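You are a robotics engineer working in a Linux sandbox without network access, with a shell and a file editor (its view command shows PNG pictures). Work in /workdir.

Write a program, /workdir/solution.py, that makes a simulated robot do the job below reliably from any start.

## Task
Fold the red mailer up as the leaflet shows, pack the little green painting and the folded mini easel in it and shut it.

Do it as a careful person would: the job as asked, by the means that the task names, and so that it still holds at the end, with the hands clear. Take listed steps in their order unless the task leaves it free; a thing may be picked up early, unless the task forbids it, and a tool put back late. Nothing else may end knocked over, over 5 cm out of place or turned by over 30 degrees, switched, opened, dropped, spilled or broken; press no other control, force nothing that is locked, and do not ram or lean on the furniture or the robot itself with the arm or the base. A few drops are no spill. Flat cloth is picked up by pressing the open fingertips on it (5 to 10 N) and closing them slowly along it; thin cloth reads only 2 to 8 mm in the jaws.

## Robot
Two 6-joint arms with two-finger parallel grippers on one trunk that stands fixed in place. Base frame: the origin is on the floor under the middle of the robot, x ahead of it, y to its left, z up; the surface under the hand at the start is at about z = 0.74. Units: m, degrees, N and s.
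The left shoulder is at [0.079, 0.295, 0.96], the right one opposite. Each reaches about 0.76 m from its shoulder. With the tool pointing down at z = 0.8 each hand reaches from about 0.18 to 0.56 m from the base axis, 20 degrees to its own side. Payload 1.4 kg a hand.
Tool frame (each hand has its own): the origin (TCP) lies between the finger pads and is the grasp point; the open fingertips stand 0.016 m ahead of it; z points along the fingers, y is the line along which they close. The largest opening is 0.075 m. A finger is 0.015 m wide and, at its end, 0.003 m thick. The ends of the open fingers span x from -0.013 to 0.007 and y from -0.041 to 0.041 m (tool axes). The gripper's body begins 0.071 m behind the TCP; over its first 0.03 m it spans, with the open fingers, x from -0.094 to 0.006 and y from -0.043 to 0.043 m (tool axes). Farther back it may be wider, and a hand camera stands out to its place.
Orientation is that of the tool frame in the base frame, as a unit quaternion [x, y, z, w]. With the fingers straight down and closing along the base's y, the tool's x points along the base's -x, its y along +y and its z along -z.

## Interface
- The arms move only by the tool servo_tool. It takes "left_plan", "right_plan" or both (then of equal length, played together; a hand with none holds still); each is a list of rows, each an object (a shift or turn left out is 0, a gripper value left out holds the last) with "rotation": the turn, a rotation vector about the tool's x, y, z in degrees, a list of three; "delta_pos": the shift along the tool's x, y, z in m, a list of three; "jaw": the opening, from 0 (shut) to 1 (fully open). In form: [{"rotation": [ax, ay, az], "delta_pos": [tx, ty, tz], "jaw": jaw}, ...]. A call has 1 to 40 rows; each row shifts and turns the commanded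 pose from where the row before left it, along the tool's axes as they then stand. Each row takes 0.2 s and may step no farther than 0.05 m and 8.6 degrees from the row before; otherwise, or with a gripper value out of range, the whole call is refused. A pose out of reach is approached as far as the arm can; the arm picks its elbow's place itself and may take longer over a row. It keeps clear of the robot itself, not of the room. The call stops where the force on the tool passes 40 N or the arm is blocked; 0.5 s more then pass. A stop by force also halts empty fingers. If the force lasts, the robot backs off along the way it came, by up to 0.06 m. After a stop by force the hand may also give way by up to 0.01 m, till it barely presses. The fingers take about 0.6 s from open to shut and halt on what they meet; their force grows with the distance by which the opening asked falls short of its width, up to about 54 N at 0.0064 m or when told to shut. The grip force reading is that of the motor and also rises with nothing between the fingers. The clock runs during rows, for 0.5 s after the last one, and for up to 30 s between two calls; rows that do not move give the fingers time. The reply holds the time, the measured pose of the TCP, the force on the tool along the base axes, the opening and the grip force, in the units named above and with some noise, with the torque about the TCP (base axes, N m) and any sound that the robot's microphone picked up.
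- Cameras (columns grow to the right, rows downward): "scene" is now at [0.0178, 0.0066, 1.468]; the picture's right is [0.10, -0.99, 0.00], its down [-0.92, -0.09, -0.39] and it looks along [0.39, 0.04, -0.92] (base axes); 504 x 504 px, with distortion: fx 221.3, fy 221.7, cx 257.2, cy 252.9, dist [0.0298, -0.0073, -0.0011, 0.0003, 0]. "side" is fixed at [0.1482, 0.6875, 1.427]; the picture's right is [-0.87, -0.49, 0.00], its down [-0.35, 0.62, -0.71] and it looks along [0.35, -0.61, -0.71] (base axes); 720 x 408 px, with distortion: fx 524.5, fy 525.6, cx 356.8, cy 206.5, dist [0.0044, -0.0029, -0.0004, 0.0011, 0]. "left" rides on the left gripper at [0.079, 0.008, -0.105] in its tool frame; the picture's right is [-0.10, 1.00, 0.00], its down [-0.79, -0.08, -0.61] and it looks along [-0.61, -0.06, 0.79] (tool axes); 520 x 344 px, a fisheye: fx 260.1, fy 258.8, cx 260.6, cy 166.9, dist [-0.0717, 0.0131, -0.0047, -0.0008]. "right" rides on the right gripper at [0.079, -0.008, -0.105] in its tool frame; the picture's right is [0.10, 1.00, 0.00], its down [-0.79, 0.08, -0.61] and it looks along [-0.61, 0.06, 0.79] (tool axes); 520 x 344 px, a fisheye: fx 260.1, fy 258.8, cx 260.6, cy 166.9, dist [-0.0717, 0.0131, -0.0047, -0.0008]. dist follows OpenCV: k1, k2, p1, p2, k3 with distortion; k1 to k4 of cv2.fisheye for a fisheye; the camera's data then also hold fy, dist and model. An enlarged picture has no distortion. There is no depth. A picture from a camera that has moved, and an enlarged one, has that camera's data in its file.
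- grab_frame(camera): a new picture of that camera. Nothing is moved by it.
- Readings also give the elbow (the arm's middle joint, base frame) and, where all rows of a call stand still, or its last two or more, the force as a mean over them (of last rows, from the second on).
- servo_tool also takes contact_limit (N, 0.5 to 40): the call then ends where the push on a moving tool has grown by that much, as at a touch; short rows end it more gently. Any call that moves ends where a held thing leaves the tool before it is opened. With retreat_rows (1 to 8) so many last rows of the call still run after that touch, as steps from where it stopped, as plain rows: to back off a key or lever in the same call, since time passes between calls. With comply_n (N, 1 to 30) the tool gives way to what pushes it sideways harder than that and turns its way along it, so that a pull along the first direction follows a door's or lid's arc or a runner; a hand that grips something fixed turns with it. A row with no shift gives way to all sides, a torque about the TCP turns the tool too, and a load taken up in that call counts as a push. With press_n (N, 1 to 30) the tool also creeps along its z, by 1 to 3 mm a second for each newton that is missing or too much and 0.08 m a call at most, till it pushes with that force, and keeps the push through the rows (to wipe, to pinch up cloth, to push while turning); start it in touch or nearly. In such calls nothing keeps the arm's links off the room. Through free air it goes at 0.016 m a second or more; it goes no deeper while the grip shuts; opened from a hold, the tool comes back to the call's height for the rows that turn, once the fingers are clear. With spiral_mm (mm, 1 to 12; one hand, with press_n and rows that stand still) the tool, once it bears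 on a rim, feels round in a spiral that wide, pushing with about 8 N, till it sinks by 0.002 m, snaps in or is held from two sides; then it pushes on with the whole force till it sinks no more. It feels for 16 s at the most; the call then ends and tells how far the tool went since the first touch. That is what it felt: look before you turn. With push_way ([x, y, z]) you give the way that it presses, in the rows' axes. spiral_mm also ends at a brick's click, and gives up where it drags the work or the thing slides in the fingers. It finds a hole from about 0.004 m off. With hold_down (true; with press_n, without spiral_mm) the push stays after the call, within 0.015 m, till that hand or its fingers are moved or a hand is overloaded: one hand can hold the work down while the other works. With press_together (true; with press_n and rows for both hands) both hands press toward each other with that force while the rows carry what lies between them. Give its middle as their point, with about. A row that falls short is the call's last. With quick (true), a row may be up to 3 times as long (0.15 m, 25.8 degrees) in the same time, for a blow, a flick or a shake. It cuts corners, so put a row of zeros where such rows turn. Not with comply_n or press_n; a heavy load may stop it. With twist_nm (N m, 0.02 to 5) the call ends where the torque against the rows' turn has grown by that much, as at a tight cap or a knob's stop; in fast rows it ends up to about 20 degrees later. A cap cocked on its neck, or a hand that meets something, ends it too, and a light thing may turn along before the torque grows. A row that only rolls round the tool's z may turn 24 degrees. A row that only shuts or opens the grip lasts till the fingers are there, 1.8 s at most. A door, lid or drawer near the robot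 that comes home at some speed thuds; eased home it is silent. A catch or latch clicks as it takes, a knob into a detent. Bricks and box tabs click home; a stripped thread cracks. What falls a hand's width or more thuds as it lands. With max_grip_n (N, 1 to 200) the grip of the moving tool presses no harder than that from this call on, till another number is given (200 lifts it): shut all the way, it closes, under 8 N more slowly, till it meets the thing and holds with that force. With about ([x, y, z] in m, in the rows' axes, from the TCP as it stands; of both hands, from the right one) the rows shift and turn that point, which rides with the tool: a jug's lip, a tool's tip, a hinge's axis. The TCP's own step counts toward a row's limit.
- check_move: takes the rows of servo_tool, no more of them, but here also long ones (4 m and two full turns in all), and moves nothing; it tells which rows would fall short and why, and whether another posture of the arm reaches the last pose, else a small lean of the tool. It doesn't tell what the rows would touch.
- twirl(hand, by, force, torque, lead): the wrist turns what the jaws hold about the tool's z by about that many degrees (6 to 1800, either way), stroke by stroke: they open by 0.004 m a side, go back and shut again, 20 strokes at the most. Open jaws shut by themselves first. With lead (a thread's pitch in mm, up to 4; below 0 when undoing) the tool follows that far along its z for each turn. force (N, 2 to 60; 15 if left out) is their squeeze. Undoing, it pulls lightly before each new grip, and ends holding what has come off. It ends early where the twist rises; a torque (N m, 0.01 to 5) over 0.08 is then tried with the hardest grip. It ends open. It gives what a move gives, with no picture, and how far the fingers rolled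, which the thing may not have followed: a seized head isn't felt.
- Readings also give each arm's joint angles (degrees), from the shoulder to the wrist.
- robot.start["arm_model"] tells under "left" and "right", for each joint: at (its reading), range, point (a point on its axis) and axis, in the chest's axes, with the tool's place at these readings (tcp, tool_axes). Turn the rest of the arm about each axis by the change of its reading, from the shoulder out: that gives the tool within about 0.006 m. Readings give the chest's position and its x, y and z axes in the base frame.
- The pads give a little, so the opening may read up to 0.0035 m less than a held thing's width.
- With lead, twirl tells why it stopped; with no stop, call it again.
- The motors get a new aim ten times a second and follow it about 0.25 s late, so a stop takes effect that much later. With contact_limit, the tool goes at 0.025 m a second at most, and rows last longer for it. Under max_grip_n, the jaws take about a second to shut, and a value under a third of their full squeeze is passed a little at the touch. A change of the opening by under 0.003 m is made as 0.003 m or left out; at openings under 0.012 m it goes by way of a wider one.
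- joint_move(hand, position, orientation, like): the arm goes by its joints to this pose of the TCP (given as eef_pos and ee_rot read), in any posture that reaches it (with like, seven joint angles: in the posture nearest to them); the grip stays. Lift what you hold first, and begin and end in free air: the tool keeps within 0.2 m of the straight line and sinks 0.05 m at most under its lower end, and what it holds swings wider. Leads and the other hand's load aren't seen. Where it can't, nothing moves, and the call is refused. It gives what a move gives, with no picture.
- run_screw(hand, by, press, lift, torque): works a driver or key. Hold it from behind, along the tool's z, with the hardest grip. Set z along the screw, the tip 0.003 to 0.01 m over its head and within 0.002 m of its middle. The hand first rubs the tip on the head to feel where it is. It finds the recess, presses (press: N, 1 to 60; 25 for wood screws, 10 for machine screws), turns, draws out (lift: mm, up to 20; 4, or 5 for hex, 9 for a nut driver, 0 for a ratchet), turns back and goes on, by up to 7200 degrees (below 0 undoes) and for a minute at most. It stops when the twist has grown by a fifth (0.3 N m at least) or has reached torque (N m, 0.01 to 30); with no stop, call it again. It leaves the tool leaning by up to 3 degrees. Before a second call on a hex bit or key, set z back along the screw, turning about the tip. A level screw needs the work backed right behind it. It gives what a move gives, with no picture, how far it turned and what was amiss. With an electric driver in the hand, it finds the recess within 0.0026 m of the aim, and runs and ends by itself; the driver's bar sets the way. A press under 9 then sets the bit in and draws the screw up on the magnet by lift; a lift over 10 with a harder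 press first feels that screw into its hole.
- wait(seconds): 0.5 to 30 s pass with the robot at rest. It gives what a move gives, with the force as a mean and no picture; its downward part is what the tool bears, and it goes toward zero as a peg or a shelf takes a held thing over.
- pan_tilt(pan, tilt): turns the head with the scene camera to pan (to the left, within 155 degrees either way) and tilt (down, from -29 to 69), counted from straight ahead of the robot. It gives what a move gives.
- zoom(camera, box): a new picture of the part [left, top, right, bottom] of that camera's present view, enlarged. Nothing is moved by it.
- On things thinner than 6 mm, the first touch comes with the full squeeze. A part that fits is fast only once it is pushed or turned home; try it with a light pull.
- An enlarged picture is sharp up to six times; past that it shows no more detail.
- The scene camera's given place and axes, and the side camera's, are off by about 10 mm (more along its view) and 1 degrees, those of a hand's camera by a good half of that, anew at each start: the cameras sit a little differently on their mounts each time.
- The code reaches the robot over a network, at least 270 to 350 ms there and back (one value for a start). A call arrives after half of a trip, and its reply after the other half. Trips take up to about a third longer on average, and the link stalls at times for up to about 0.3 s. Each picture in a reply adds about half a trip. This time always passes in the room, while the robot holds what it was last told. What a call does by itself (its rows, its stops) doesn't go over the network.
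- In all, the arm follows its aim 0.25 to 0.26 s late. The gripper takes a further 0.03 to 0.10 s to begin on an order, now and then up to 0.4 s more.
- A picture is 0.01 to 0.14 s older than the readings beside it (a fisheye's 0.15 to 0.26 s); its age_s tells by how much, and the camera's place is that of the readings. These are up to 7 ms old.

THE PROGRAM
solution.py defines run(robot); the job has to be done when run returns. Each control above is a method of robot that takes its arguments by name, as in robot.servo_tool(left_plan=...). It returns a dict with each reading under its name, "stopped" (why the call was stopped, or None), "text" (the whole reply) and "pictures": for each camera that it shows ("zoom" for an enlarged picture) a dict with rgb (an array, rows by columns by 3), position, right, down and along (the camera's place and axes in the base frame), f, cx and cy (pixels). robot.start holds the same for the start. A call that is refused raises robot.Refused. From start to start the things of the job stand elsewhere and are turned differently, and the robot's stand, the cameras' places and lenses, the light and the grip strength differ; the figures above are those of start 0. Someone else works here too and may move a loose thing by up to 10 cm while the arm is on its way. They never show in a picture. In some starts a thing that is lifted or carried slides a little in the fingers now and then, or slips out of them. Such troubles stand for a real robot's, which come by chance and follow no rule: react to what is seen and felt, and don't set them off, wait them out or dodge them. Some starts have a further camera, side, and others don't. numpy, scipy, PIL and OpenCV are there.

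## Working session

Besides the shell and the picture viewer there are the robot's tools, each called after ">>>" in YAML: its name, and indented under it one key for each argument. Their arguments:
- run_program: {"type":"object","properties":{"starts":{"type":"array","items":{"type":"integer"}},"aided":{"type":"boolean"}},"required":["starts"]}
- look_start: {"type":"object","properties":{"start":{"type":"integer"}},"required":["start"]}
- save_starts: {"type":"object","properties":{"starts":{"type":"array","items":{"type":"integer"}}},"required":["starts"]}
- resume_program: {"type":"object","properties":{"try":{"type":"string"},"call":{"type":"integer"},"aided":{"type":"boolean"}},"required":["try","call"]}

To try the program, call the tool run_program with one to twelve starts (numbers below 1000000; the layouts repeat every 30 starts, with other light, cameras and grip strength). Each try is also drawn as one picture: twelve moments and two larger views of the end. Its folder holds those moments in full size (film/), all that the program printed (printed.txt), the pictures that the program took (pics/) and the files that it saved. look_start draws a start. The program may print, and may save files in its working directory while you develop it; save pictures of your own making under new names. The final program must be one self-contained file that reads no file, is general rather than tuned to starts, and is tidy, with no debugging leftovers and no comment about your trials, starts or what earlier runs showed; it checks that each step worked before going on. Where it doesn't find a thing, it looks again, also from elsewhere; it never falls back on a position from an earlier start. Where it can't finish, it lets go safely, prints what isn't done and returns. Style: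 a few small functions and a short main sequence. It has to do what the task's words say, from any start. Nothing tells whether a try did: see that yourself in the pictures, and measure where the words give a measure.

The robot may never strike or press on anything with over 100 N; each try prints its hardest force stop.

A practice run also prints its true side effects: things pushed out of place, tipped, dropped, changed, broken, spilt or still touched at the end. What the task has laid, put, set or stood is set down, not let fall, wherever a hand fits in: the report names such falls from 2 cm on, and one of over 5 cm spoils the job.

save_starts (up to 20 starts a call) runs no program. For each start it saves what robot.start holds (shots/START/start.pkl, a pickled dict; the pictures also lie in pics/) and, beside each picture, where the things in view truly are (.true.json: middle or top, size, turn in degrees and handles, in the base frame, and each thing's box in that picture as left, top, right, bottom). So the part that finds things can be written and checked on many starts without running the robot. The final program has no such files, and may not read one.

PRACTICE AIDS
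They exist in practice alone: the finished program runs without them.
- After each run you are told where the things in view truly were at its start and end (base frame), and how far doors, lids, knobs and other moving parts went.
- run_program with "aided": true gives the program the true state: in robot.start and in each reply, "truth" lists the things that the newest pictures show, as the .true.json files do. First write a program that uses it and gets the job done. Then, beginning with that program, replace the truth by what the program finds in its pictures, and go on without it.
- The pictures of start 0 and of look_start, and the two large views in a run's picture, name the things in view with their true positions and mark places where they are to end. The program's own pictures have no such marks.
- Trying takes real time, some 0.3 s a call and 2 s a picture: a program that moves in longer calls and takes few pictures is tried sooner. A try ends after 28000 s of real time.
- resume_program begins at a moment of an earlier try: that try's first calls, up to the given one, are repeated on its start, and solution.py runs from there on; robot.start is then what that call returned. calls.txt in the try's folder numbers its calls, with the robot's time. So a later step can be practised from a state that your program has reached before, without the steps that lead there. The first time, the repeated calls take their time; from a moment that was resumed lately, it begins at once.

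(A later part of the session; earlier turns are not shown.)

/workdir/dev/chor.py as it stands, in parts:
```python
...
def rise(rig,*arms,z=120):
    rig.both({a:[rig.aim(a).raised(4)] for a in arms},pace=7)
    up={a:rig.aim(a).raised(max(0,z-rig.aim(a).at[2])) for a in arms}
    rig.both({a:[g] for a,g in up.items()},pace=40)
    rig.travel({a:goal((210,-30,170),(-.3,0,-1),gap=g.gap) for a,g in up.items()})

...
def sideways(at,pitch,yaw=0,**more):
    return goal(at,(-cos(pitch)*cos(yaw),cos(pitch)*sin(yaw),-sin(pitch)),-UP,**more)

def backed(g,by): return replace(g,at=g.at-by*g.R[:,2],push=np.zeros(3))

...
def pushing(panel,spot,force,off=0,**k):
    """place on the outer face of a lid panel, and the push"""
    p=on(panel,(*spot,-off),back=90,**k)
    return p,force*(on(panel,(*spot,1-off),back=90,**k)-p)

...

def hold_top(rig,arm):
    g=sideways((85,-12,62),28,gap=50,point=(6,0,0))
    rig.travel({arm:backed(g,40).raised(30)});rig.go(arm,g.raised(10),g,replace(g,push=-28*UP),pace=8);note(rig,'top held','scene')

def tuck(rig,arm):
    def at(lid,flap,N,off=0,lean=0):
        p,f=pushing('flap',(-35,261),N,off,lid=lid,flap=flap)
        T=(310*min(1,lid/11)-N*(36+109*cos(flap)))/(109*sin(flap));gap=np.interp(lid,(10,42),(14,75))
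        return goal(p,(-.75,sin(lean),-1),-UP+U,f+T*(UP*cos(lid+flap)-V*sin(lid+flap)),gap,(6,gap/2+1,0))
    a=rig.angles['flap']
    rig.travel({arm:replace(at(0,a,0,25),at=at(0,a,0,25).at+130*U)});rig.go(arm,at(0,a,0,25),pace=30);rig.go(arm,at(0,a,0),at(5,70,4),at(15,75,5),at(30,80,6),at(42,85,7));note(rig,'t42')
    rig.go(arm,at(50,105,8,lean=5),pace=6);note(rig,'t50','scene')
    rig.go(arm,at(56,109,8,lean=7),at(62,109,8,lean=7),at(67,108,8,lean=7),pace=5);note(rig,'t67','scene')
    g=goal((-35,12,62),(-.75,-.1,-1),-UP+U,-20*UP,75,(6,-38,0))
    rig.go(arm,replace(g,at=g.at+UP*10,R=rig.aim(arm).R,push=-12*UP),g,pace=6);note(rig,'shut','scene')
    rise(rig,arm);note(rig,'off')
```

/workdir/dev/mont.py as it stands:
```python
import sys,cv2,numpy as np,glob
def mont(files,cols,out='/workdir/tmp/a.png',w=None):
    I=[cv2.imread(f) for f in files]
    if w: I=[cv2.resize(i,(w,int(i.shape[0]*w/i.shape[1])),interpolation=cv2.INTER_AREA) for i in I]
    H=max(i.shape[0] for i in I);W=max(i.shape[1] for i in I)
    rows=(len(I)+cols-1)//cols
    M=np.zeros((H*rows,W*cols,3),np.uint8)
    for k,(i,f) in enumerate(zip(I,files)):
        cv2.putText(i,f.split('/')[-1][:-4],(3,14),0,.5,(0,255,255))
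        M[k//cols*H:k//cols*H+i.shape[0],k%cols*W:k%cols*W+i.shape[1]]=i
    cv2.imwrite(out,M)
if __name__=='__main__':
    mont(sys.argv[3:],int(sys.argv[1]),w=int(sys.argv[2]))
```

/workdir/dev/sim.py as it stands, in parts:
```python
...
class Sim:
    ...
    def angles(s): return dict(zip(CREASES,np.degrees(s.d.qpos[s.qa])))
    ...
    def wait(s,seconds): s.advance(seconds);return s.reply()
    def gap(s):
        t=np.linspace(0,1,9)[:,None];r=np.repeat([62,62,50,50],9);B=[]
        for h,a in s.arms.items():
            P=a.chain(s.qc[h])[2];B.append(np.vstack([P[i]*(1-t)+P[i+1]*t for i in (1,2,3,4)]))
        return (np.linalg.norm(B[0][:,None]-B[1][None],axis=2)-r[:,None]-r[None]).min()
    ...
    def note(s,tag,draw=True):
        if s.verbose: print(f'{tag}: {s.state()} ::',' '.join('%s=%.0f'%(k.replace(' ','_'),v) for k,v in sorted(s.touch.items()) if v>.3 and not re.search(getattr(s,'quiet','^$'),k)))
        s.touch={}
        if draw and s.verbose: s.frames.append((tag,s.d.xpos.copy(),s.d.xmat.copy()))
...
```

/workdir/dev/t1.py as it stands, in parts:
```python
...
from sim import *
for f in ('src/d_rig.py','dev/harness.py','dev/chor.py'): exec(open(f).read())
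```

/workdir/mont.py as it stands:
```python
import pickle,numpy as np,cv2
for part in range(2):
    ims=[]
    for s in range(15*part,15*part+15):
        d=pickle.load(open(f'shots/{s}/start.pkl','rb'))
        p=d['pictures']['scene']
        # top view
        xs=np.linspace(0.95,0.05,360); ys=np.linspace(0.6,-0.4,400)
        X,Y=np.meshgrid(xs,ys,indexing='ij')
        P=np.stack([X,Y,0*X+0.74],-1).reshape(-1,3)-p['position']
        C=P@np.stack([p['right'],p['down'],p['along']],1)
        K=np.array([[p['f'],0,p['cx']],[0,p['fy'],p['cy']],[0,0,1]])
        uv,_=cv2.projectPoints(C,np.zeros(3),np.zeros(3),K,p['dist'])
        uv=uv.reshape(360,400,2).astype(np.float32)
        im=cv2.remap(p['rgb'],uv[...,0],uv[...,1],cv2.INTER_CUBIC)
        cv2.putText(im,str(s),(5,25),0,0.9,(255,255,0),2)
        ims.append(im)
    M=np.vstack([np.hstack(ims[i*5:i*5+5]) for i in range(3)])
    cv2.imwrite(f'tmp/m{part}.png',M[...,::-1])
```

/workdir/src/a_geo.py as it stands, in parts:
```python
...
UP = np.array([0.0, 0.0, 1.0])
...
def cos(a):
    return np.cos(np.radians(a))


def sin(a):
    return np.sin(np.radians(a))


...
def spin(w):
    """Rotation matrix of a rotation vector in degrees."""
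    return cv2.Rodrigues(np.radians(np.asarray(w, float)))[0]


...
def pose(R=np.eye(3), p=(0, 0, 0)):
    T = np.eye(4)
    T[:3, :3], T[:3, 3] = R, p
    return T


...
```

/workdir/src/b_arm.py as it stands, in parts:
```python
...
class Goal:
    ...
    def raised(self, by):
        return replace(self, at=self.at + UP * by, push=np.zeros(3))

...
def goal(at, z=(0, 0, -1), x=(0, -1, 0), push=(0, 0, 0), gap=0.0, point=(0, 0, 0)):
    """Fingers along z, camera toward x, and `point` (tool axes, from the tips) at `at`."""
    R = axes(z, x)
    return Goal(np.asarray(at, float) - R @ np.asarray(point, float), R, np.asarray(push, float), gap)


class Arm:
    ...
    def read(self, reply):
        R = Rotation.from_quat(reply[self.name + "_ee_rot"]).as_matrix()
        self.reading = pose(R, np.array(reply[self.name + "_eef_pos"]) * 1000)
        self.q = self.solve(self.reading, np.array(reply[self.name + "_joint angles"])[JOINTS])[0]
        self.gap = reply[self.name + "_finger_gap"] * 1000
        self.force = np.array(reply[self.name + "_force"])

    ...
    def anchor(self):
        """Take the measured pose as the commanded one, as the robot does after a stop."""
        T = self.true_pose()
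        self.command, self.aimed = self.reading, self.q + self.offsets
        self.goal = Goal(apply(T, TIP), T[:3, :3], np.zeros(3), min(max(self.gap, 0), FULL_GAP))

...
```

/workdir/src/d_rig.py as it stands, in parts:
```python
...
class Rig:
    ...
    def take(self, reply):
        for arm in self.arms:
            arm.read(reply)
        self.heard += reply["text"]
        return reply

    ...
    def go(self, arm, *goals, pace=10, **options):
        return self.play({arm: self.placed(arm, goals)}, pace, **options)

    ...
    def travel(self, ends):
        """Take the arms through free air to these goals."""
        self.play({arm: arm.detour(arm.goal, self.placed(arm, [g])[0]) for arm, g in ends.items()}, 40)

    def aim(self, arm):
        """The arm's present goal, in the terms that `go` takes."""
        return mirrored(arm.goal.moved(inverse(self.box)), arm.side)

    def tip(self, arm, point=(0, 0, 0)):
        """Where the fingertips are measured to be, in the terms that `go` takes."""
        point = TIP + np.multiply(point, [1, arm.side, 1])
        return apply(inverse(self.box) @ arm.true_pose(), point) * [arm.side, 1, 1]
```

View /workdir/tmp/a.png

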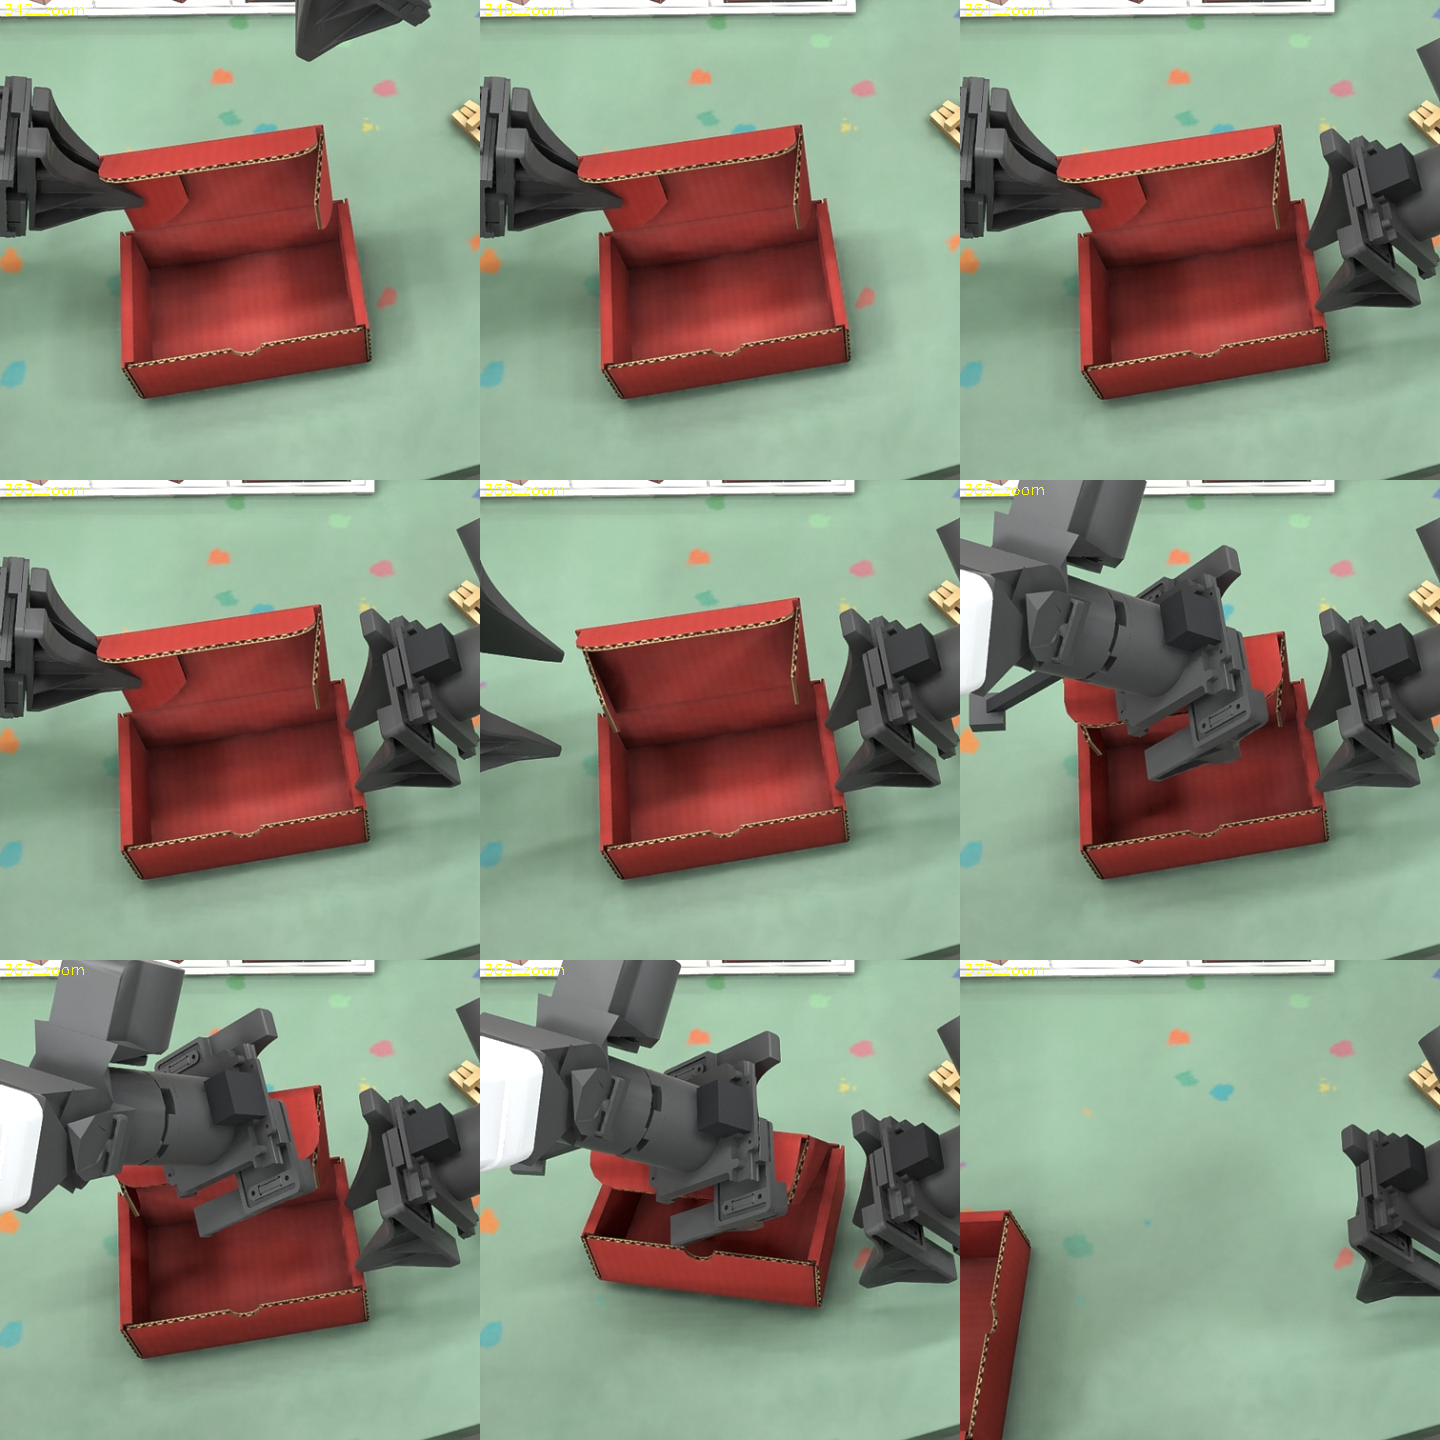

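```bash
cd /workdir; python3 - <<'E'
s=open('dev/chor.py').read()
i=s.index('def hold_top')
s=s[:i]+'''def hold_top(rig,arm):
    g=sideways((80,-8,62),32,gap=50,point=(6,0,0))
    rig.travel({arm:backed(g,40).raised(30)});rig.go(arm,g.raised(10),g,replace(g,push=-22*UP),pace=8);note(rig,'top held','scene')

def tuck(rig,arm):
    def at(lid,flap,N,off=0):
        p,f=pushing('flap',(-25,259),N,off,lid=lid,flap=flap)
        T=(280*min(1,lid/11)-N*(34+109*cos(flap)))/(109*sin(flap));gap=75;lean=np.interp(lid,(40,65),(20,10))
        return goal(p,(-.75,sin(lean),-1),-UP+U,f+T*(UP*cos(lid+flap)-V*sin(lid+flap)),gap,(6,gap/2+1,0))
    a=rig.angles['flap']
    rig.travel({arm:replace(at(0,a,0,25),at=at(0,a,0,25).at+130*U)});rig.go(arm,at(0,a,0,25),pace=30);rig.go(arm,at(0,a,0));note(rig,'t0','left')
    for k in ((5,70,2.5),(15,75,3.5),(30,80,4),(42,88,5),(50,105,7),(56,109,7),(62,109,7),(67,108,7)):
        rig.go(arm,at(*k),pace=8);note(rig,str(k),'left')
    g=goal((-25,12,62),(-.75,-.1,-1),-UP+U,-15*UP,75,(6,-38,0))
    rig.go(arm,replace(g,at=g.at+UP*10,R=rig.aim(arm).R,push=-10*UP),pace=6);note(rig,'shutting','left');rig.go(arm,g,pace=6);note(rig,'shut','left')
    rise(rig,arm);note(rig,'off','scene')
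'''
open('dev/chor.py','w').write(s)
E
./pz | tail -14; ./st "(hold_top,R),(let_go_wing,L),(tuck,L),(rise,R)"
```

```text
wing: box 399 15 1 y-97 t1 back=92 flap=46 rw=97 rt=100 ri=80 lw=97 :: L.a0|left_wing=10 L.a0|lid=49 L.b0|left_wing=54 R.a0|right_top=18 R.b0|right_top=18
t0: box 399 15 2 y-97 t1 back=92 flap=46 rw=97 rt=100 ri=80 lw=97 :: R.a0|right_top=8 R.b0|right_top=12
(5, 70, 2.5): box 399 15 1 y-97 t1 back=92 lid=6 flap=65 rw=97 rt=100 ri=80 lw=97 :: L.b0|flap=5 R.a0|right_top=8 R.b0|right_top=12
(15, 75, 3.5): box 399 15 1 y-97 t1 back=92 lid=17 flap=70 rw=98 rt=100 ri=80 lw=97 :: L.b0|flap=6 R.a0|right_top=10 R.b0|right_top=11
(30, 80, 4): box 399 15 1 y-97 t1 back=92 lid=34 flap=71 rw=101 rt=100 ri=80 lw=97 :: L.b0|flap=6 R.a0|right_top=10 R.b0|right_top=10 R.b0|right_wing=1
(42, 88, 5): box 399 15 0 y-97 t0 back=92 lid=46 flap=76 rw=104 rt=100 ri=80 lw=97 :: L.b0|flap=7 R.a0|right_top=11 R.b0|right_top=9 R.b0|right_wing=1
(50, 105, 7): box 399 15 -0 y-97 t0 lid=53 flap=98 rw=104 rt=100 ri=80 lw=97 :: L.b0|flap=12 R.a0|right_top=11 R.b0|right_top=23 R.b0|right_wing=18
(56, 109, 7): box 400 14 -0 y-97 t0 lid=54 flap=109 rw=104 rt=100 ri=80 lw=97 :: L.b0|flap=14 R.a0|right_top=13 R.b0|right_top=29 R.b0|right_wing=23
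(62, 109, 7): box 400 14 -0 y-97 t0 lid=54 flap=114 rw=104 rt=100 ri=80 lw=97 :: L.b0|flap=10 R.a0|right_top=11 R.b0|right_top=29 R.b0|right_wing=25
(67, 108, 7): box 400 14 -0 y-97 t0 lid=54 flap=116 rw=104 rt=100 ri=80 lw=97 :: L.b0|flap=11 R.a0|right_top=11 R.b0|right_top=29 R.b0|right_wing=26
shutting: box 400 14 -0 y-97 t0 lid=53 flap=111 rw=104 rt=100 ri=80 lw=97 :: L.a0|lid=12 L.b0|flap=7 R.a0|right_top=9 R.b0|right_top=26 R.b0|right_wing=24
shut: box 400 14 -0 y-97 t0 lid=48 flap=116 rw=104 rt=100 ri=80 lw=97 :: L.a0|lid=50 L.b0|flap=16 R.a0|right_top=12 R.b0|right_top=18 R.b0|right_wing=18
off: box 378 17 9 y-86 t6 back=87 lid=26 flap=61 rw=101 rt=99 ri=81 lw=97 :: L.a0|lid=45 L.b0|flap=24 R.a0|right_top=12 R.b0|right_top=30 R.b0|right_wing=8
end: box 378 17 9 y-86 t6 back=87 lid=26 flap=61 rw=101 rt=99 ri=81 lw=97 :: 
```

>>> resume_program:
  try: "049_start14"
  call: 290
  aided: true

```text
start 14: the program ran to its end; ended at 656 s after 45 calls; force stops 0; side effects: none; picture: runs/050_start14/film.png
truly, at the start (base frame, m): red mailer middle [0.397, 0.016, 0.741], turned -98.0 degrees; little green painting middle [0.405, -0.271, 0.748], turned 179.0 degrees; red mailer inside top [0.401, 0.016, 0.743], turned -98.0 degrees; folded mini easel middle [0.51, -0.235, 0.749], turned -61.0 degrees; drain hopper middle [0.335, 0.54, 0.765], turned -90.0 degrees; red mailer right inner wall middle [0.37, -0.165, 0.741], turned to 0.0 degrees (shut 90.0, open 0.0); catch beaker middle [0.335, 0.315, 0.775], turned -90.0 degrees; red mailer right wall top middle [0.375, -0.133, 0.741], turned to 0.0 degrees (shut 90.0, open 0.0); thumb nut middle [0.431, 0.315, 0.757], turned -90.0 degrees; red mailer right outer wall middle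 [0.38, -0.1, 0.741], turned to -0.0 degrees (shut 90.0, open 0.0); thumb nut middle [0.483, 0.315, 0.757], turned -90.0 degrees; spacer tube middle [0.529, 0.315, 0.787], turned -90.0 degrees; red mailer right back ear middle [0.465, -0.104, 0.741], turned to 0.0 degrees (shut 90.0, open 0.0); red mailer right front ear middle [0.297, -0.08, 0.741], turned to -0.0 degrees (shut 90.0, open 0.0); peg board middle [0.505, 0.315, 0.753], turned -90.0 degrees; spacer tube middle [0.579, 0.315, 0.787], turned -90.0 degrees
truly, at the end (base frame, m): red mailer middle [0.408, 0.01, 0.742], turned -94.0 degrees; little green painting middle [0.405, -0.271, 0.748], turned 179.0 degrees; red mailer inside top [0.411, 0.01, 0.743], turned -94.0 degrees; folded mini easel middle [0.51, -0.235, 0.749], turned -61.0 degrees; red mailer left lid wing middle [0.431, 0.081, 0.847], turned to 102.9 degrees (shut 90.0, open 0.0); red mailer right lid wing middle [0.422, -0.063, 0.847], turned to 103.5 degrees (shut 90.0, open 0.0); catch beaker middle [0.335, 0.315, 0.775], turned -90.0 degrees; red mailer left wall top middle [0.413, 0.095, 0.8], turned to 92.2 degrees (shut 90.0, open 0.0); thumb nut middle [0.431, 0.315, 0.757], turned -90.0 degrees; red mailer right wall top middle [0.402, -0.075, 0.8], turned to 94.9 degrees (shut 90.0, open 0.0); thumb nut middle [0.483, 0.315, 0.757], turned -90.0 degrees; red mailer left outer wall middle [0.413, 0.099, 0.771], turned to 89.5 degrees (shut 90.0, open 0.0); red mailer left front ear middle [0.381, 0.097, 0.77], turned to 89.5 degrees (shut 90.0, open 0.0); red mailer right front ear middle [0.37, -0.072, 0.77], turned to 89.5 degrees (shut 90.0, open 0.0); spacer tube middle [0.529, 0.315, 0.787], turned -90.0 degrees; red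 mailer left inner wall middle [0.413, 0.092, 0.771], turned to 87.1 degrees (shut 90.0, open 0.0)
truly, parts that move: red mailer right inner wall turns from 90 (shut) to 0 (open) degrees: 0 at the start, 0 to 87.9 on the way, 84.4 at the end; red mailer right wall top turns from 90 (shut) to 0 (open) degrees: 0 at the start, 0 to 94.9 on the way, 94.9 at the end; red mailer right outer wall turns from 90 (shut) to 0 (open) degrees: -0 at the start, -0 to 90.3 on the way, 89.6 at the end; red mailer right back ear turns from 90 (shut) to 0 (open) degrees: 0 at the start, 0 to 89.9 on the way, 89.5 at the end; red mailer right front ear turns from 90 (shut) to 0 (open) degrees: -0 at the start, -0 to 89.9 on the way, 89.5 at the end; red mailer left lid wing turns from 90 (shut) to 0 (open) degrees: -1.3 at the start, -1.3 to 172 on the way, 102.9 at the end; red mailer right lid wing turns from 90 (shut) to 0 (open) degrees: 0.1 at the start, 0.1 to 172 on the way, 103.5 at the end; red mailer left wall top turns from 90 (shut) to 0 (open) degrees: 92.7 at the start, 92.2 to 92.7 on the way, 92.2 at the end
top held | box 0 0 y0 t0 | lid=2 flap=52 rfe=90 rbe=90 rw=103 ro=90 rt=94 ri=86 lw=172 lo=90 lt=92 li=87 | R[ 4 -3 -6] f[ 0  1 17] g50.0 L[-4 -1  4] f[ 2 -1 11] g4.1
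SAVED hold_top 598.3
wing | box 0 0 y0 t0 | front=90 rfe=90 rbe=90 rw=103 ro=90 rt=94 ri=86 lw=104 lo=90 lt=92 li=87 | R[ 4 -3 -6] f[-1  0 18] g50.0 L[-1  4  1] f[-1 -1  0] g74.6
SAVED let_go_wing 605.5
t0 | box 0 0 y0 t0 | front=90 back=90 flap=52 rfe=90 rbe=90 rw=103 ro=90 rt=94 ri=86 lw=104 lt=92 | R[ 3 -3 -6] f[ 1  0 17] g50.0 L[ 9 -5  5] f[-1  3  2] g74.6
(5, 70, 2.5) | box 0 0 y0 t0 | front=90 back=91 lid=8 flap=62 rfe=90 rbe=90 rw=103 ro=90 rt=94 ri=86 lw=104 lt=92 | R[ 3 -3 -6] f[ 1  1 17] g50.0 L[ 9 -6  3] f[0 1 0] g74.5
(15, 75, 3.5) | box 0 0 y0 t0 | front=90 back=91 lid=14 flap=74 rfe=90 rbe=90 rw=103 ro=90 rt=94 ri=86 lw=103 lt=92 | R[ 3 -3 -6] f[ 0  1 17] g50.0 L[ 9 -5  2] f[-1  3  2] g74.5
(30, 80, 4) | box 0 0 y0 t0 | front=90 back=91 lid=28 flap=78 rfe=90 rbe=90 rw=103 ro=90 rt=94 ri=86 lw=103 lt=92 | R[ 3 -3 -6] f[ 0  1 17] g50.0 L[ 8 -3  3] f[-1  2  2] g74.5
(42, 88, 5) | box 0 0 y0 t0 | front=90 back=91 lid=40 flap=86 rfe=90 rbe=90 rw=105 ro=90 rt=94 ri=86 lw=103 lt=92 | R[ 3 -3 -6] f[ 1  1 16] g50.0 L[ 8 -3  2] f[0 0 3] g74.6
(50, 105, 7) | box 0 0 y0 t0 | front=90 back=91 lid=20 flap=54 rfe=90 rbe=90 rw=103 ro=90 rt=94 ri=86 lw=103 lt=92 | R[ 3 -3 -6] f[ 0 -1 16] g50.0 L[4 8 7] f[ 1 -2  1] g74.6
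(56, 109, 7) | box 0 0 y0 t0 | front=90 back=90 lid=21 flap=67 rfe=90 rbe=90 rw=103 ro=90 rt=94 ri=86 lw=103 lt=92 | R[ 3 -3 -6] f[ 0  1 17] g50.0 L[ 3 14 10] f[ 2 -3  3] g74.5
(62, 109, 7) | box 0 0 y0 t0 | front=90 back=87 lid=23 flap=84 rfe=90 rbe=90 rw=103 ro=90 rt=94 ri=86 lw=103 lt=92 | R[ 4 -3 -6] f[ 0  1 18] g50.0 L[ 1 23 17] f[ 5 -5 10] g74.4
(67, 108, 7) | box 0 0 y0 t0 | front=90 back=85 lid=18 flap=94 rfe=90 rbe=90 rw=103 ro=90 rt=94 ri=86 lw=103 lt=92 | R[ 4 -2 -6] f[ 0  2 17] g50.0 L[ 0 39 27] f[ 8 -6 22] g74.7
shutting | box -0 1 y0 t0 | front=90 back=86 lid=33 flap=76 rfe=90 rbe=90 rw=103 ro=90 rt=94 ri=86 lw=103 lt=92 | R[ 4 -2 -6] f[ 0  0 17] g50.0 L[ 3 25 16] f[ 6 -4 19] g74.7
shut | box 7 17 y-11 t0 | front=90 back=85 lid=33 flap=72 rfe=90 rbe=89 rw=113 ro=90 rt=95 ri=85 lw=103 lt=92 | R[ 4 -1 -6] f[-2  1 15] g50.0 L[-4 35 18] f[  6 -10  34] g74.2
off | box -4 -0 y-1 t1 | front=90 back=91 lid=18 flap=39 rfe=90 rbe=90 rw=103 ro=90 rt=95 ri=84 lw=103 lt=92 | R[ 2 -4 -6] f[-2 -1 16] g50.0 L[  6   3 -10] f[ 0 -3  0] g74.6
SAVED tuck 644.5
SAVED rise 655.6
```

```bash
cd /workdir; python3 dev/mont.py 3 0 $(ls runs/050_start14/pics/*left.png | head -6); ./sv 050
```

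```text
/workdir/runs/050_start14
hold_top:295 let_go_wing:300 tuck:330 rise:335 
```

View /workdir/tmp/a.png

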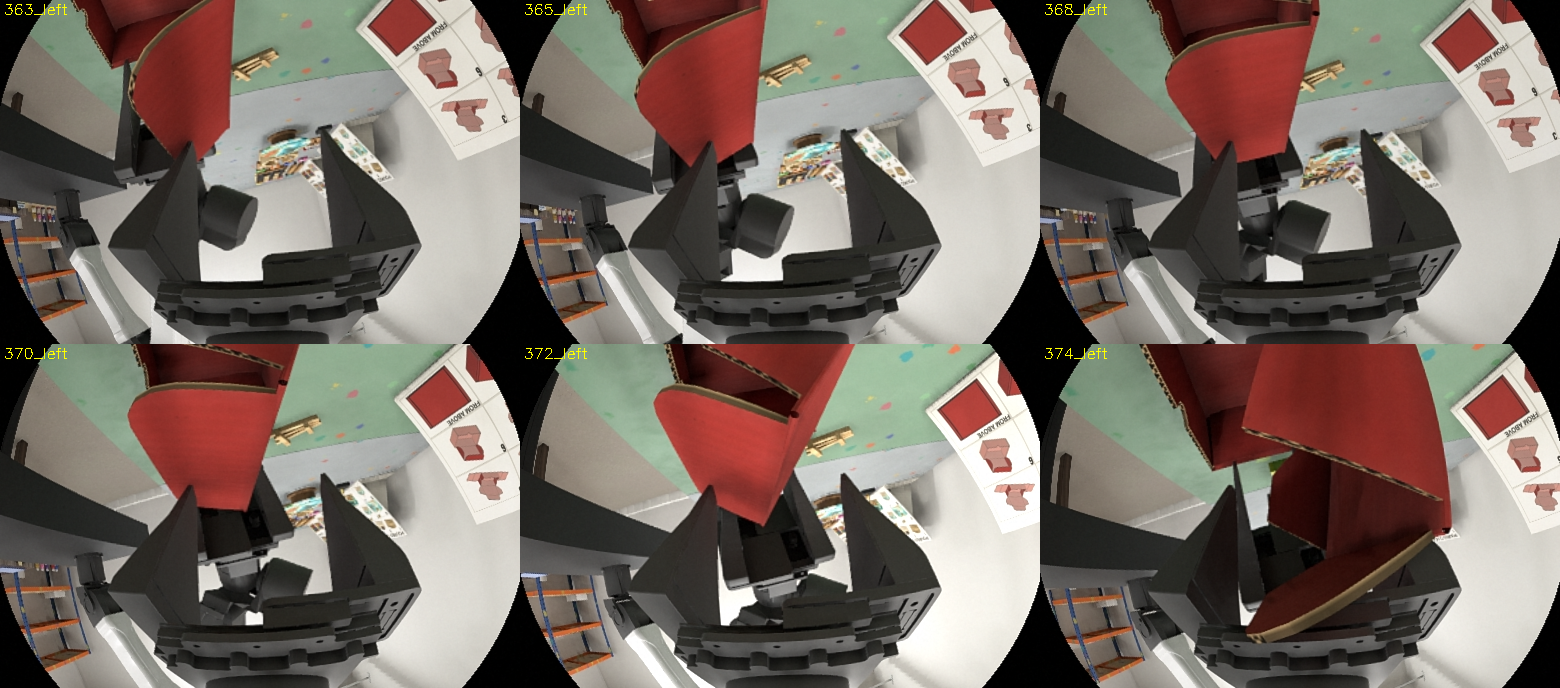

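```bash
cd /workdir; sed -i 's/sideways((80,-8,62),32,gap=50/sideways((84,-12,62),30,gap=50/; s/(-25,259)/(-25,249)/' dev/chor.py; ./st "(hold_top,R),(let_go_wing,L),(tuck,L),(rise,R)"
```

```text
(no output)
```

>>> resume_program:
  try: "049_start14"
  call: 290
  aided: true

```text
start 14: the program ran to its end; ended at 655 s after 45 calls; force stops 0; side effects: none; picture: runs/051_start14/film.png
truly, at the start (base frame, m): red mailer middle [0.397, 0.016, 0.741], turned -98.0 degrees; little green painting middle [0.405, -0.271, 0.748], turned 179.0 degrees; red mailer inside top [0.401, 0.016, 0.743], turned -98.0 degrees; folded mini easel middle [0.51, -0.235, 0.749], turned -61.0 degrees; drain hopper middle [0.335, 0.54, 0.765], turned -90.0 degrees; red mailer right inner wall middle [0.37, -0.165, 0.741], turned to 0.0 degrees (shut 90.0, open 0.0); catch beaker middle [0.335, 0.315, 0.775], turned -90.0 degrees; red mailer right wall top middle [0.375, -0.133, 0.741], turned to 0.0 degrees (shut 90.0, open 0.0); thumb nut middle [0.431, 0.315, 0.757], turned -90.0 degrees; red mailer right outer wall middle [0.38, -0.1, 0.741], turned to -0.0 degrees (shut 90.0, open 0.0); thumb nut middle [0.483, 0.315, 0.757], turned -90.0 degrees; spacer tube middle [0.529, 0.315, 0.787], turned -90.0 degrees; red mailer right back ear middle [0.465, -0.104, 0.741], turned to 0.0 degrees (shut 90.0, open 0.0); red mailer right front ear middle [0.297, -0.08, 0.741], turned to -0.0 degrees (shut 90.0, open 0.0); peg board middle [0.505, 0.315, 0.753], turned -90.0 degrees; spacer tube middle [0.579, 0.315, 0.787], turned -90.0 degrees
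truly, at the end (base frame, m): red mailer middle [0.402, 0.01, 0.741], turned -95.0 degrees; little green painting middle [0.405, -0.271, 0.748], turned 179.0 degrees; red mailer inside top [0.406, 0.01, 0.743], turned -95.0 degrees; folded mini easel middle [0.51, -0.235, 0.749], turned -61.0 degrees; red mailer left lid wing middle [0.416, 0.081, 0.834], turned to 103.2 degrees (shut 90.0, open 0.0); red mailer right lid wing middle [0.402, -0.062, 0.834], turned to 103.2 degrees (shut 90.0, open 0.0); catch beaker middle [0.335, 0.315, 0.775], turned -90.0 degrees; red mailer left wall top middle [0.41, 0.095, 0.8], turned to 92.3 degrees (shut 90.0, open 0.0); thumb nut middle [0.431, 0.315, 0.757], turned -90.0 degrees; red mailer right wall top middle [0.394, -0.075, 0.8], turned to 91.6 degrees (shut 90.0, open 0.0); thumb nut middle [0.483, 0.315, 0.757], turned -90.0 degrees; red mailer left outer wall middle [0.411, 0.098, 0.771], turned to 89.5 degrees (shut 90.0, open 0.0); spacer tube middle [0.529, 0.315, 0.787], turned -90.0 degrees; red mailer left inner wall middle [0.41, 0.091, 0.771], turned to 87.0 degrees (shut 90.0, open 0.0); red mailer right outer wall middle [0.394, -0.078, 0.771], turned to 89.6 degrees (shut 90.0, open 0.0); red mailer right inner wall middle [0.395, -0.071, 0.771], turned to 87.7 degrees (shut 90.0, open 0.0)
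truly, parts that move: red mailer right inner wall turns from 90 (shut) to 0 (open) degrees: 0 at the start, 0 to 87.9 on the way, 87.7 at the end; red mailer right wall top turns from 90 (shut) to 0 (open) degrees: 0 at the start, 0 to 91.6 on the way, 91.6 at the end; red mailer right outer wall turns from 90 (shut) to 0 (open) degrees: -0 at the start, -0 to 90 on the way, 89.6 at the end; red mailer right back ear turns from 90 (shut) to 0 (open) degrees: 0 at the start, 0 to 0 on the way, 0 at the end; red mailer right front ear turns from 90 (shut) to 0 (open) degrees: -0 at the start, -0 to 90.2 on the way, 90 at the end; red mailer left lid wing turns from 90 (shut) to 0 (open) degrees: 172 at the start, 103.2 to 172 on the way, 103.2 at the end; red mailer lid turns from 90 (shut) to 0 (open) degrees: 3.4 at the start, -0.1 to 61.7 on the way, 33.8 at the end; red mailer left wall top turns from 90 (shut) to 0 (open) degrees: 92.6 at the start, 92.3 to 92.6 on the way, 92.3 at the end
top held | box 0 0 y0 t0 | back=90 lid=2 flap=52 rfe=90 rw=103 ro=90 rt=91 ri=88 lw=172 lo=90 lt=92 li=87 | R[ 3 -5 -5] f[ 0  0 17] g50.2 L[-4 -1  4] f[ 2 -1 11] g4.1
SAVED hold_top 598.3
wing | box 1 0 y0 t0 | front=90 rfe=90 rw=103 ro=90 rt=91 ri=88 lfe=90 lw=104 lo=90 lt=92 li=87 | R[ 3 -4 -5] f[-1  0 17] g50.2 L[-1  3  0] f[-1 -1 -1] g74.6
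SAVED let_go_wing 605.5
t0 | box 0 0 y0 t0 | front=90 back=90 flap=52 rfe=90 rw=103 ro=90 rt=91 ri=88 lw=104 lt=92 li=87 | R[ 3 -4 -5] f[ 0 -1 17] g50.0 L[ 8 -5  5] f[-1  3  0] g74.6
(5, 70, 2.5) | box 0 0 y0 t0 | front=90 back=91 lid=8 flap=59 rfe=90 rw=103 ro=90 rt=91 ri=88 lw=104 lt=92 li=87 | R[ 3 -4 -5] f[-1 -1 16] g50.0 L[ 9 -5  3] f[0 3 1] g74.6
(15, 75, 3.5) | box 0 0 y0 t0 | front=90 back=91 lid=14 flap=72 rfe=90 rw=103 ro=90 rt=92 ri=88 lw=103 lt=92 li=87 | R[ 3 -4 -5] f[-1  1 16] g50.0 L[ 7 -4  3] f[0 3 2] g74.5
(30, 80, 4) | box 0 0 y0 t0 | front=90 back=91 lid=28 flap=75 rfe=90 rw=103 ro=90 rt=92 ri=88 lw=103 lt=92 li=87 | R[ 3 -4 -5] f[ 0  0 16] g50.0 L[ 7 -3  3] f[0 2 2] g74.6
(42, 88, 5) | box 0 0 y0 t0 | front=90 back=91 lid=40 flap=82 rfe=90 rw=103 ro=90 rt=92 ri=88 lw=103 lt=92 li=87 | R[ 3 -4 -5] f[ 0  0 17] g50.0 L[ 7 -4  2] f[0 0 3] g74.7
(50, 105, 7) | box 0 0 y0 t0 | front=90 back=91 lid=45 flap=99 rfe=90 rw=103 ro=90 rt=92 ri=88 lw=103 lt=92 li=87 | R[ 3 -4 -5] f[-1  0 17] g50.0 L[ 5 -3  1] f[ 1 -4  3] g74.8
(56, 109, 7) | box 0 0 y0 t0 | front=90 back=91 lid=50 flap=105 rfe=90 rw=103 ro=90 rt=92 ri=88 lw=103 lt=92 li=87 | R[ 3 -4 -5] f[-1 -1 17] g50.0 L[ 5 -1  3] f[ 2 -5  3] g74.8
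(62, 109, 7) | box 0 0 y0 t0 | front=90 back=91 lid=51 flap=116 rfe=90 rw=103 ro=90 rt=92 ri=88 lw=103 lt=92 li=87 | R[ 3 -4 -5] f[-1  0 17] g50.0 L[3 7 7] f[ 2 -4  4] g74.8
(67, 108, 7) | box 0 0 y0 t0 | front=90 back=91 lid=56 flap=116 rfe=90 rw=103 ro=90 rt=92 ri=88 lw=103 lt=92 li=87 | R[ 3 -4 -5] f[ 1  1 16] g50.0 L[2 7 7] f[ 1 -2  4] g74.8
shutting | box 0 0 y0 t0 | front=90 back=91 lid=60 flap=102 rfe=90 rw=103 ro=90 rt=92 ri=88 lw=103 lt=92 li=87 | R[ 3 -4 -5] f[ 0  0 17] g50.2 L[2 6 3] f[-1  3  3] g75.0
shut | box 0 0 y0 t0 | front=91 back=91 lid=62 flap=116 rfe=90 rw=103 ro=90 rt=92 ri=88 lw=103 lt=92 li=87 | R[ 3 -4 -5] f[ 1  0 17] g50.0 L[-2 15  6] f[ 3 -3 16] g75.0
off | box 0 0 y0 t0 | front=91 back=91 lid=35 flap=67 rw=103 ro=90 rt=92 ri=88 lw=103 lt=92 | R[ 2 -3 -5] f[-1  0 17] g50.0 L[  6   2 -10] f[ 0 -3  0] g74.6
SAVED tuck 644.0
SAVED rise 655.0
```

```bash
cd /workdir; python3 dev/mont.py 3 0 $(ls runs/051_start14/pics/*left.png | tail -6); ./sv 051
```

```text
/workdir/runs/051_start14
hold_top:295 let_go_wing:300 tuck:330 rise:335 
```

View /workdir/tmp/a.png

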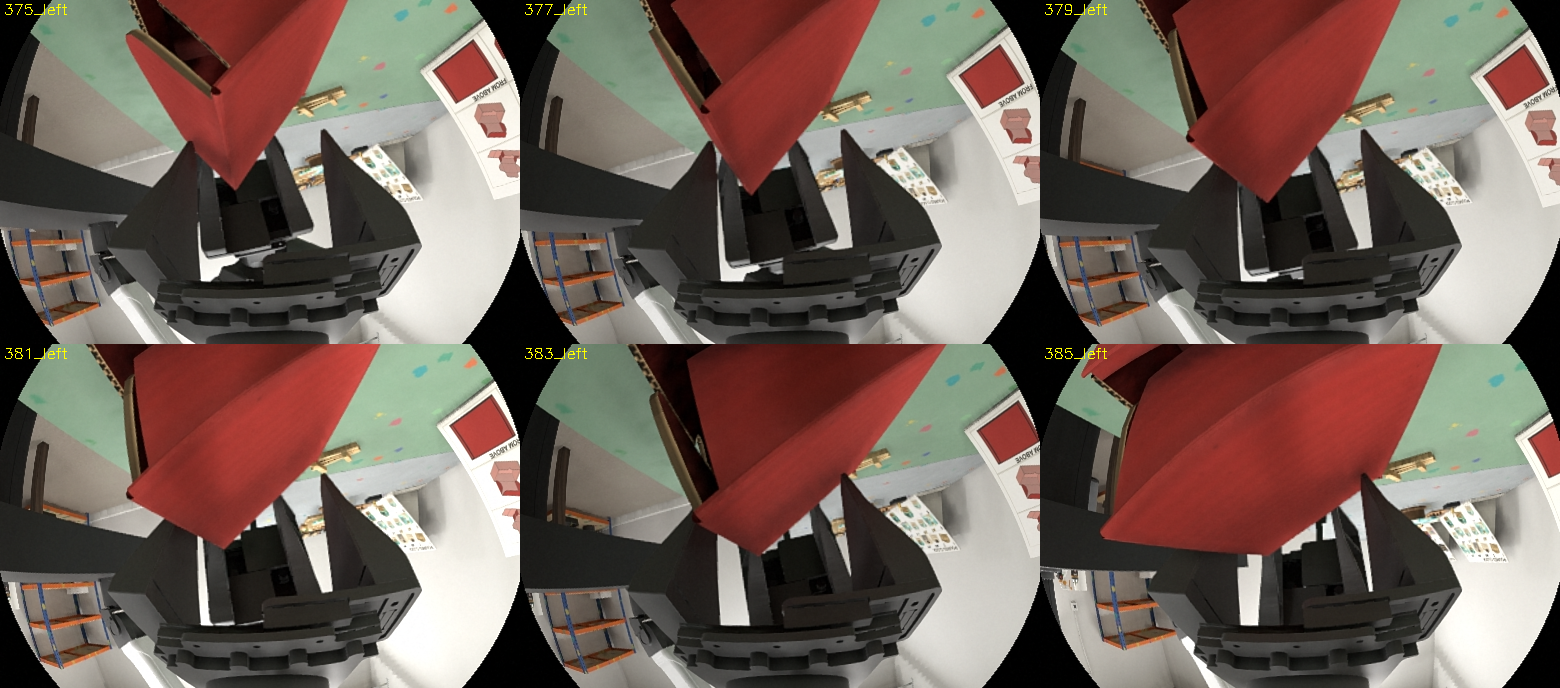

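```bash
cd /workdir; python3 - <<'E'
s=open('dev/chor.py').read()
i=s.index('def hold_top')
s=s[:i]+'''def hold_top(rig,arm):
    g=sideways((83,-20,62),30,gap=40,point=(6,0,0))
    rig.travel({arm:backed(g,40).raised(30)});rig.go(arm,g.raised(10),g,replace(g,push=-22*UP),pace=8);note(rig,'top held')

def tuck(rig,arm):
    def hand(at,lean,gap,finger,push):
        R=spin(U*lean)
        return goal(at,R@(-cos(45),0,-sin(45)),R@-UP,push,gap,(6,finger*gap/2,0))
    def by_flap(lid,flap,N,off=0):
        p,f=pushing('flap',(-20,251),N,off,lid=lid,flap=flap)
        return hand(p,np.interp(lid,(0,40),(15,-15)),54,1,f)
    def by_both(lid,flap,N=4.5):
        p=pushing('flap',(-20,251),0,lid=lid,flap=flap)[0];q,f=pushing('lid',(-20,183),N,lid=lid);d=q-p
        return hand(q,np.degrees(np.arctan2(d[2],d[1])),np.linalg.norm(d),-1,f)
    def by_lid(lid,N):
        q,f=pushing('lid',(-20,183),N,lid=lid)
        return hand(q,-8,62,-1,f)
    a=rig.angles['flap'];g=by_flap(0,a,0,25)
    rig.travel({arm:replace(g,at=g.at+130*U)});rig.go(arm,g,pace=30);rig.go(arm,by_flap(0,a,0),by_flap(5,70,3),by_flap(15,78,4.5),by_flap(30,82,5),pace=8);note(rig,'t30','left')
    for k in ((40,85),(48,105),(54,118),(63,118),(73,115)):
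        rig.go(arm,by_both(*k),pace=8);note(rig,str(k),'left')
    rig.go(arm,by_lid(76,7),pace=6);note(rig,'shutting','left');rig.go(arm,by_lid(90,15),pace=6);note(rig,'shut','left')
    rise(rig,arm);note(rig,'off','scene')
'''
open('dev/chor.py','w').write(s)
E
./pz | tail -11; ./st "(hold_top,R),(let_go_wing,L),(tuck,L),(rise,R),(note,'end')"
```

```text
wing: box 399 15 -0 y-97 t0 back=92 flap=46 rw=97 rt=100 ri=80 lw=97 :: L.a0|left_wing=11 L.a0|lid=53 L.b0|left_wing=54 R.a0|right_top=19 R.b0|right_top=24
t30: box 399 15 -0 y-97 t0 back=92 lid=32 flap=68 rw=97 rt=100 ri=80 lw=97 :: L.b0|flap=7 R.a0|right_top=7 R.b0|right_top=16
(40, 85): box 399 15 -0 y-97 t0 back=92 lid=45 flap=54 rw=97 rt=100 ri=80 lw=97 :: L.b0|flap=7 R.a0|right_top=7 R.b0|right_top=14
(48, 105): box 399 15 -0 y-97 t0 back=92 lid=53 flap=71 rw=97 rt=100 ri=80 lw=97 :: L.a0|lid=10 L.b0|flap=11 R.a0|right_top=11 R.b0|right_top=16
(54, 118): box 399 15 -0 y-97 t0 back=92 lid=59 flap=85 rw=97 rt=100 ri=80 lw=97 :: L.a0|lid=18 L.b0|flap=18 R.a0|right_top=14 R.b0|right_top=11
(63, 118): box 399 15 -0 y-97 t0 back=92 lid=69 flap=83 rw=97 rt=100 ri=80 lw=97 :: L.a0|lid=19 L.b0|flap=18 R.a0|right_top=15 R.b0|right_top=9 R.b0|right_wing=0
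(73, 115): box 401 15 -0 y-98 t0 lid=78 flap=75 rw=91 rt=100 ri=80 lw=97 :: L.a0|lid=24 L.b0|flap=18 R.a0|right_top=18 R.a0|right_wing=0 R.b0|right_top=40 R.b0|right_wing=35
shutting: box 401 15 -0 y-98 t0 lid=78 flap=46 rw=96 rt=100 ri=80 lw=97 :: L.a0|lid=6 L.b0|flap=11 R.a0|right_top=11 R.a0|right_wing=0 R.b0|right_top=33 R.b0|right_wing=25
shut: box 401 15 -0 y-98 t0 front=92 back=92 lid=87 flap=39 rw=93 rt=100 ri=80 lw=96 :: L.a0|lid=30 R.a0|right_top=29 R.a0|right_wing=26 R.b0|right_top=31 R.b0|right_wing=23
off: box 401 15 -0 y-98 t0 front=92 back=92 lid=83 flap=46 rw=100 rt=100 ri=80 lw=98 :: L.a0|lid=27 R.a0|right_top=16 R.a0|right_wing=8 R.b0|right_top=13
end: box 401 15 -0 y-98 t0 front=92 back=92 lid=83 flap=46 rw=100 rt=100 ri=80 lw=98 :: 
```

```bash
cd /workdir; python3 - <<'E'
s=open('src/d_rig.py').read()
s=s.replace('''for arm, g in ends.items()}, 40)
''','''for arm, g in ends.items()}, 40)
        for arm in ends:
            if arm.adrift:
                self.reset(arm)

    def reset(self, arm):
        """Send the commanded pose outright, since rows only say how it changes."""
        self.take(self.robot.joint_move(
            hand=arm.name, position=(arm.command[:3, 3] / 1000).tolist(), like=np.insert(arm.q, 2, 0).tolist(),
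            orientation=Rotation.from_matrix(arm.command[:3, :3]).as_quat().tolist()))
        arm.adrift = False
''')
open('src/d_rig.py','w').write(s)
s=open('src/b_arm.py').read()
s=s.replace("self.command, self.aimed = self.reading, self.q + self.offsets","self.command, self.aimed, self.adrift = self.reading, self.q + self.offsets, True")
open('src/b_arm.py','w').write(s)
s=open('dev/sim.py').read()
s=s.replace("    def gap(s):","""    def joint_move(s,hand,position,orientation,like=None):
        s.cmd[hand]=pose(Rotation.from_quat(orientation).as_matrix(),np.array(position)*1000);return s.wait(.3)
    def gap(s):""")
open('dev/sim.py','w').write(s)
s=open('dev/chor.py').read()
s=s.replace("(-20,251)","(-20,260)").replace("(15,-15)),54","(15,-15)),60").replace("hand(q,-8,62","hand(q,-8,66").replace("rig.go(arm,g,pace=30);rig.go(arm,by_flap","rig.go(arm,g,pace=30);note(rig,'near','left');rig.go(arm,by_flap")
open('dev/chor.py','w').write(s)
E
./pz | tail -11; ./st "(hold_top,R),(let_go_wing,L),(tuck,L),(rise,R),(note,'end')"
```

```text
near: box 399 15 -0 y-97 t0 back=92 flap=46 rw=97 rt=100 ri=80 lw=97 :: R.a0|right_top=6 R.b0|right_top=15
t30: box 399 15 -0 y-97 t0 back=92 lid=32 flap=74 rw=97 rt=100 ri=80 lw=97 :: L.b0|flap=6 R.a0|right_top=7 R.b0|right_top=15
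(40, 85): box 399 15 -0 y-97 t0 back=92 lid=46 flap=58 rw=97 rt=100 ri=80 lw=97 :: L.a0|lid=1 L.b0|flap=6 R.a0|right_top=7 R.b0|right_top=15
(48, 105): box 399 15 -0 y-97 t0 back=92 lid=55 flap=78 rw=97 rt=100 ri=80 lw=97 :: L.a0|lid=10 L.b0|flap=10 R.a0|right_top=7 R.b0|right_top=15
(54, 118): box 399 15 -0 y-97 t0 back=92 lid=61 flap=94 rw=97 rt=100 ri=80 lw=97 :: L.a0|lid=17 L.b0|flap=15 R.a0|right_top=9 R.b0|right_top=13
(63, 118): box 399 15 -0 y-97 t0 back=92 lid=71 flap=93 rw=100 rt=100 ri=80 lw=97 :: L.a0|lid=17 L.b0|flap=16 R.a0|right_top=21 R.b0|right_top=16 R.b0|right_wing=6
(73, 115): box 402 14 -0 y-98 t0 front=92 back=92 lid=82 flap=80 rw=94 rt=100 ri=80 lw=96 :: L.a0|lid=14 L.b0|flap=22 R.a0|right_top=17 R.a0|right_wing=5 R.b0|right_top=39 R.b0|right_wing=27
shutting: box 402 14 -0 y-98 t0 front=92 back=92 lid=80 flap=48 rw=97 rt=100 ri=80 lw=97 :: L.a0|lid=11 L.b0|flap=9 R.a0|right_top=17 R.a0|right_wing=11 R.b0|right_top=14
shut: box 402 14 -0 y-98 t0 front=92 back=92 lid=87 flap=40 rw=93 rt=100 ri=80 lw=96 :: L.a0|lid=32 R.a0|right_top=27 R.a0|right_wing=22 R.b0|right_top=17
off: box 402 14 -0 y-98 t0 front=92 back=92 lid=83 flap=48 rw=100 rt=100 ri=80 lw=98 :: L.a0|lid=31 R.a0|right_top=19 R.a0|right_wing=8 R.b0|right_top=14
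end: box 402 14 -0 y-98 t0 front=92 back=92 lid=83 flap=48 rw=100 rt=100 ri=80 lw=98 :: 
```

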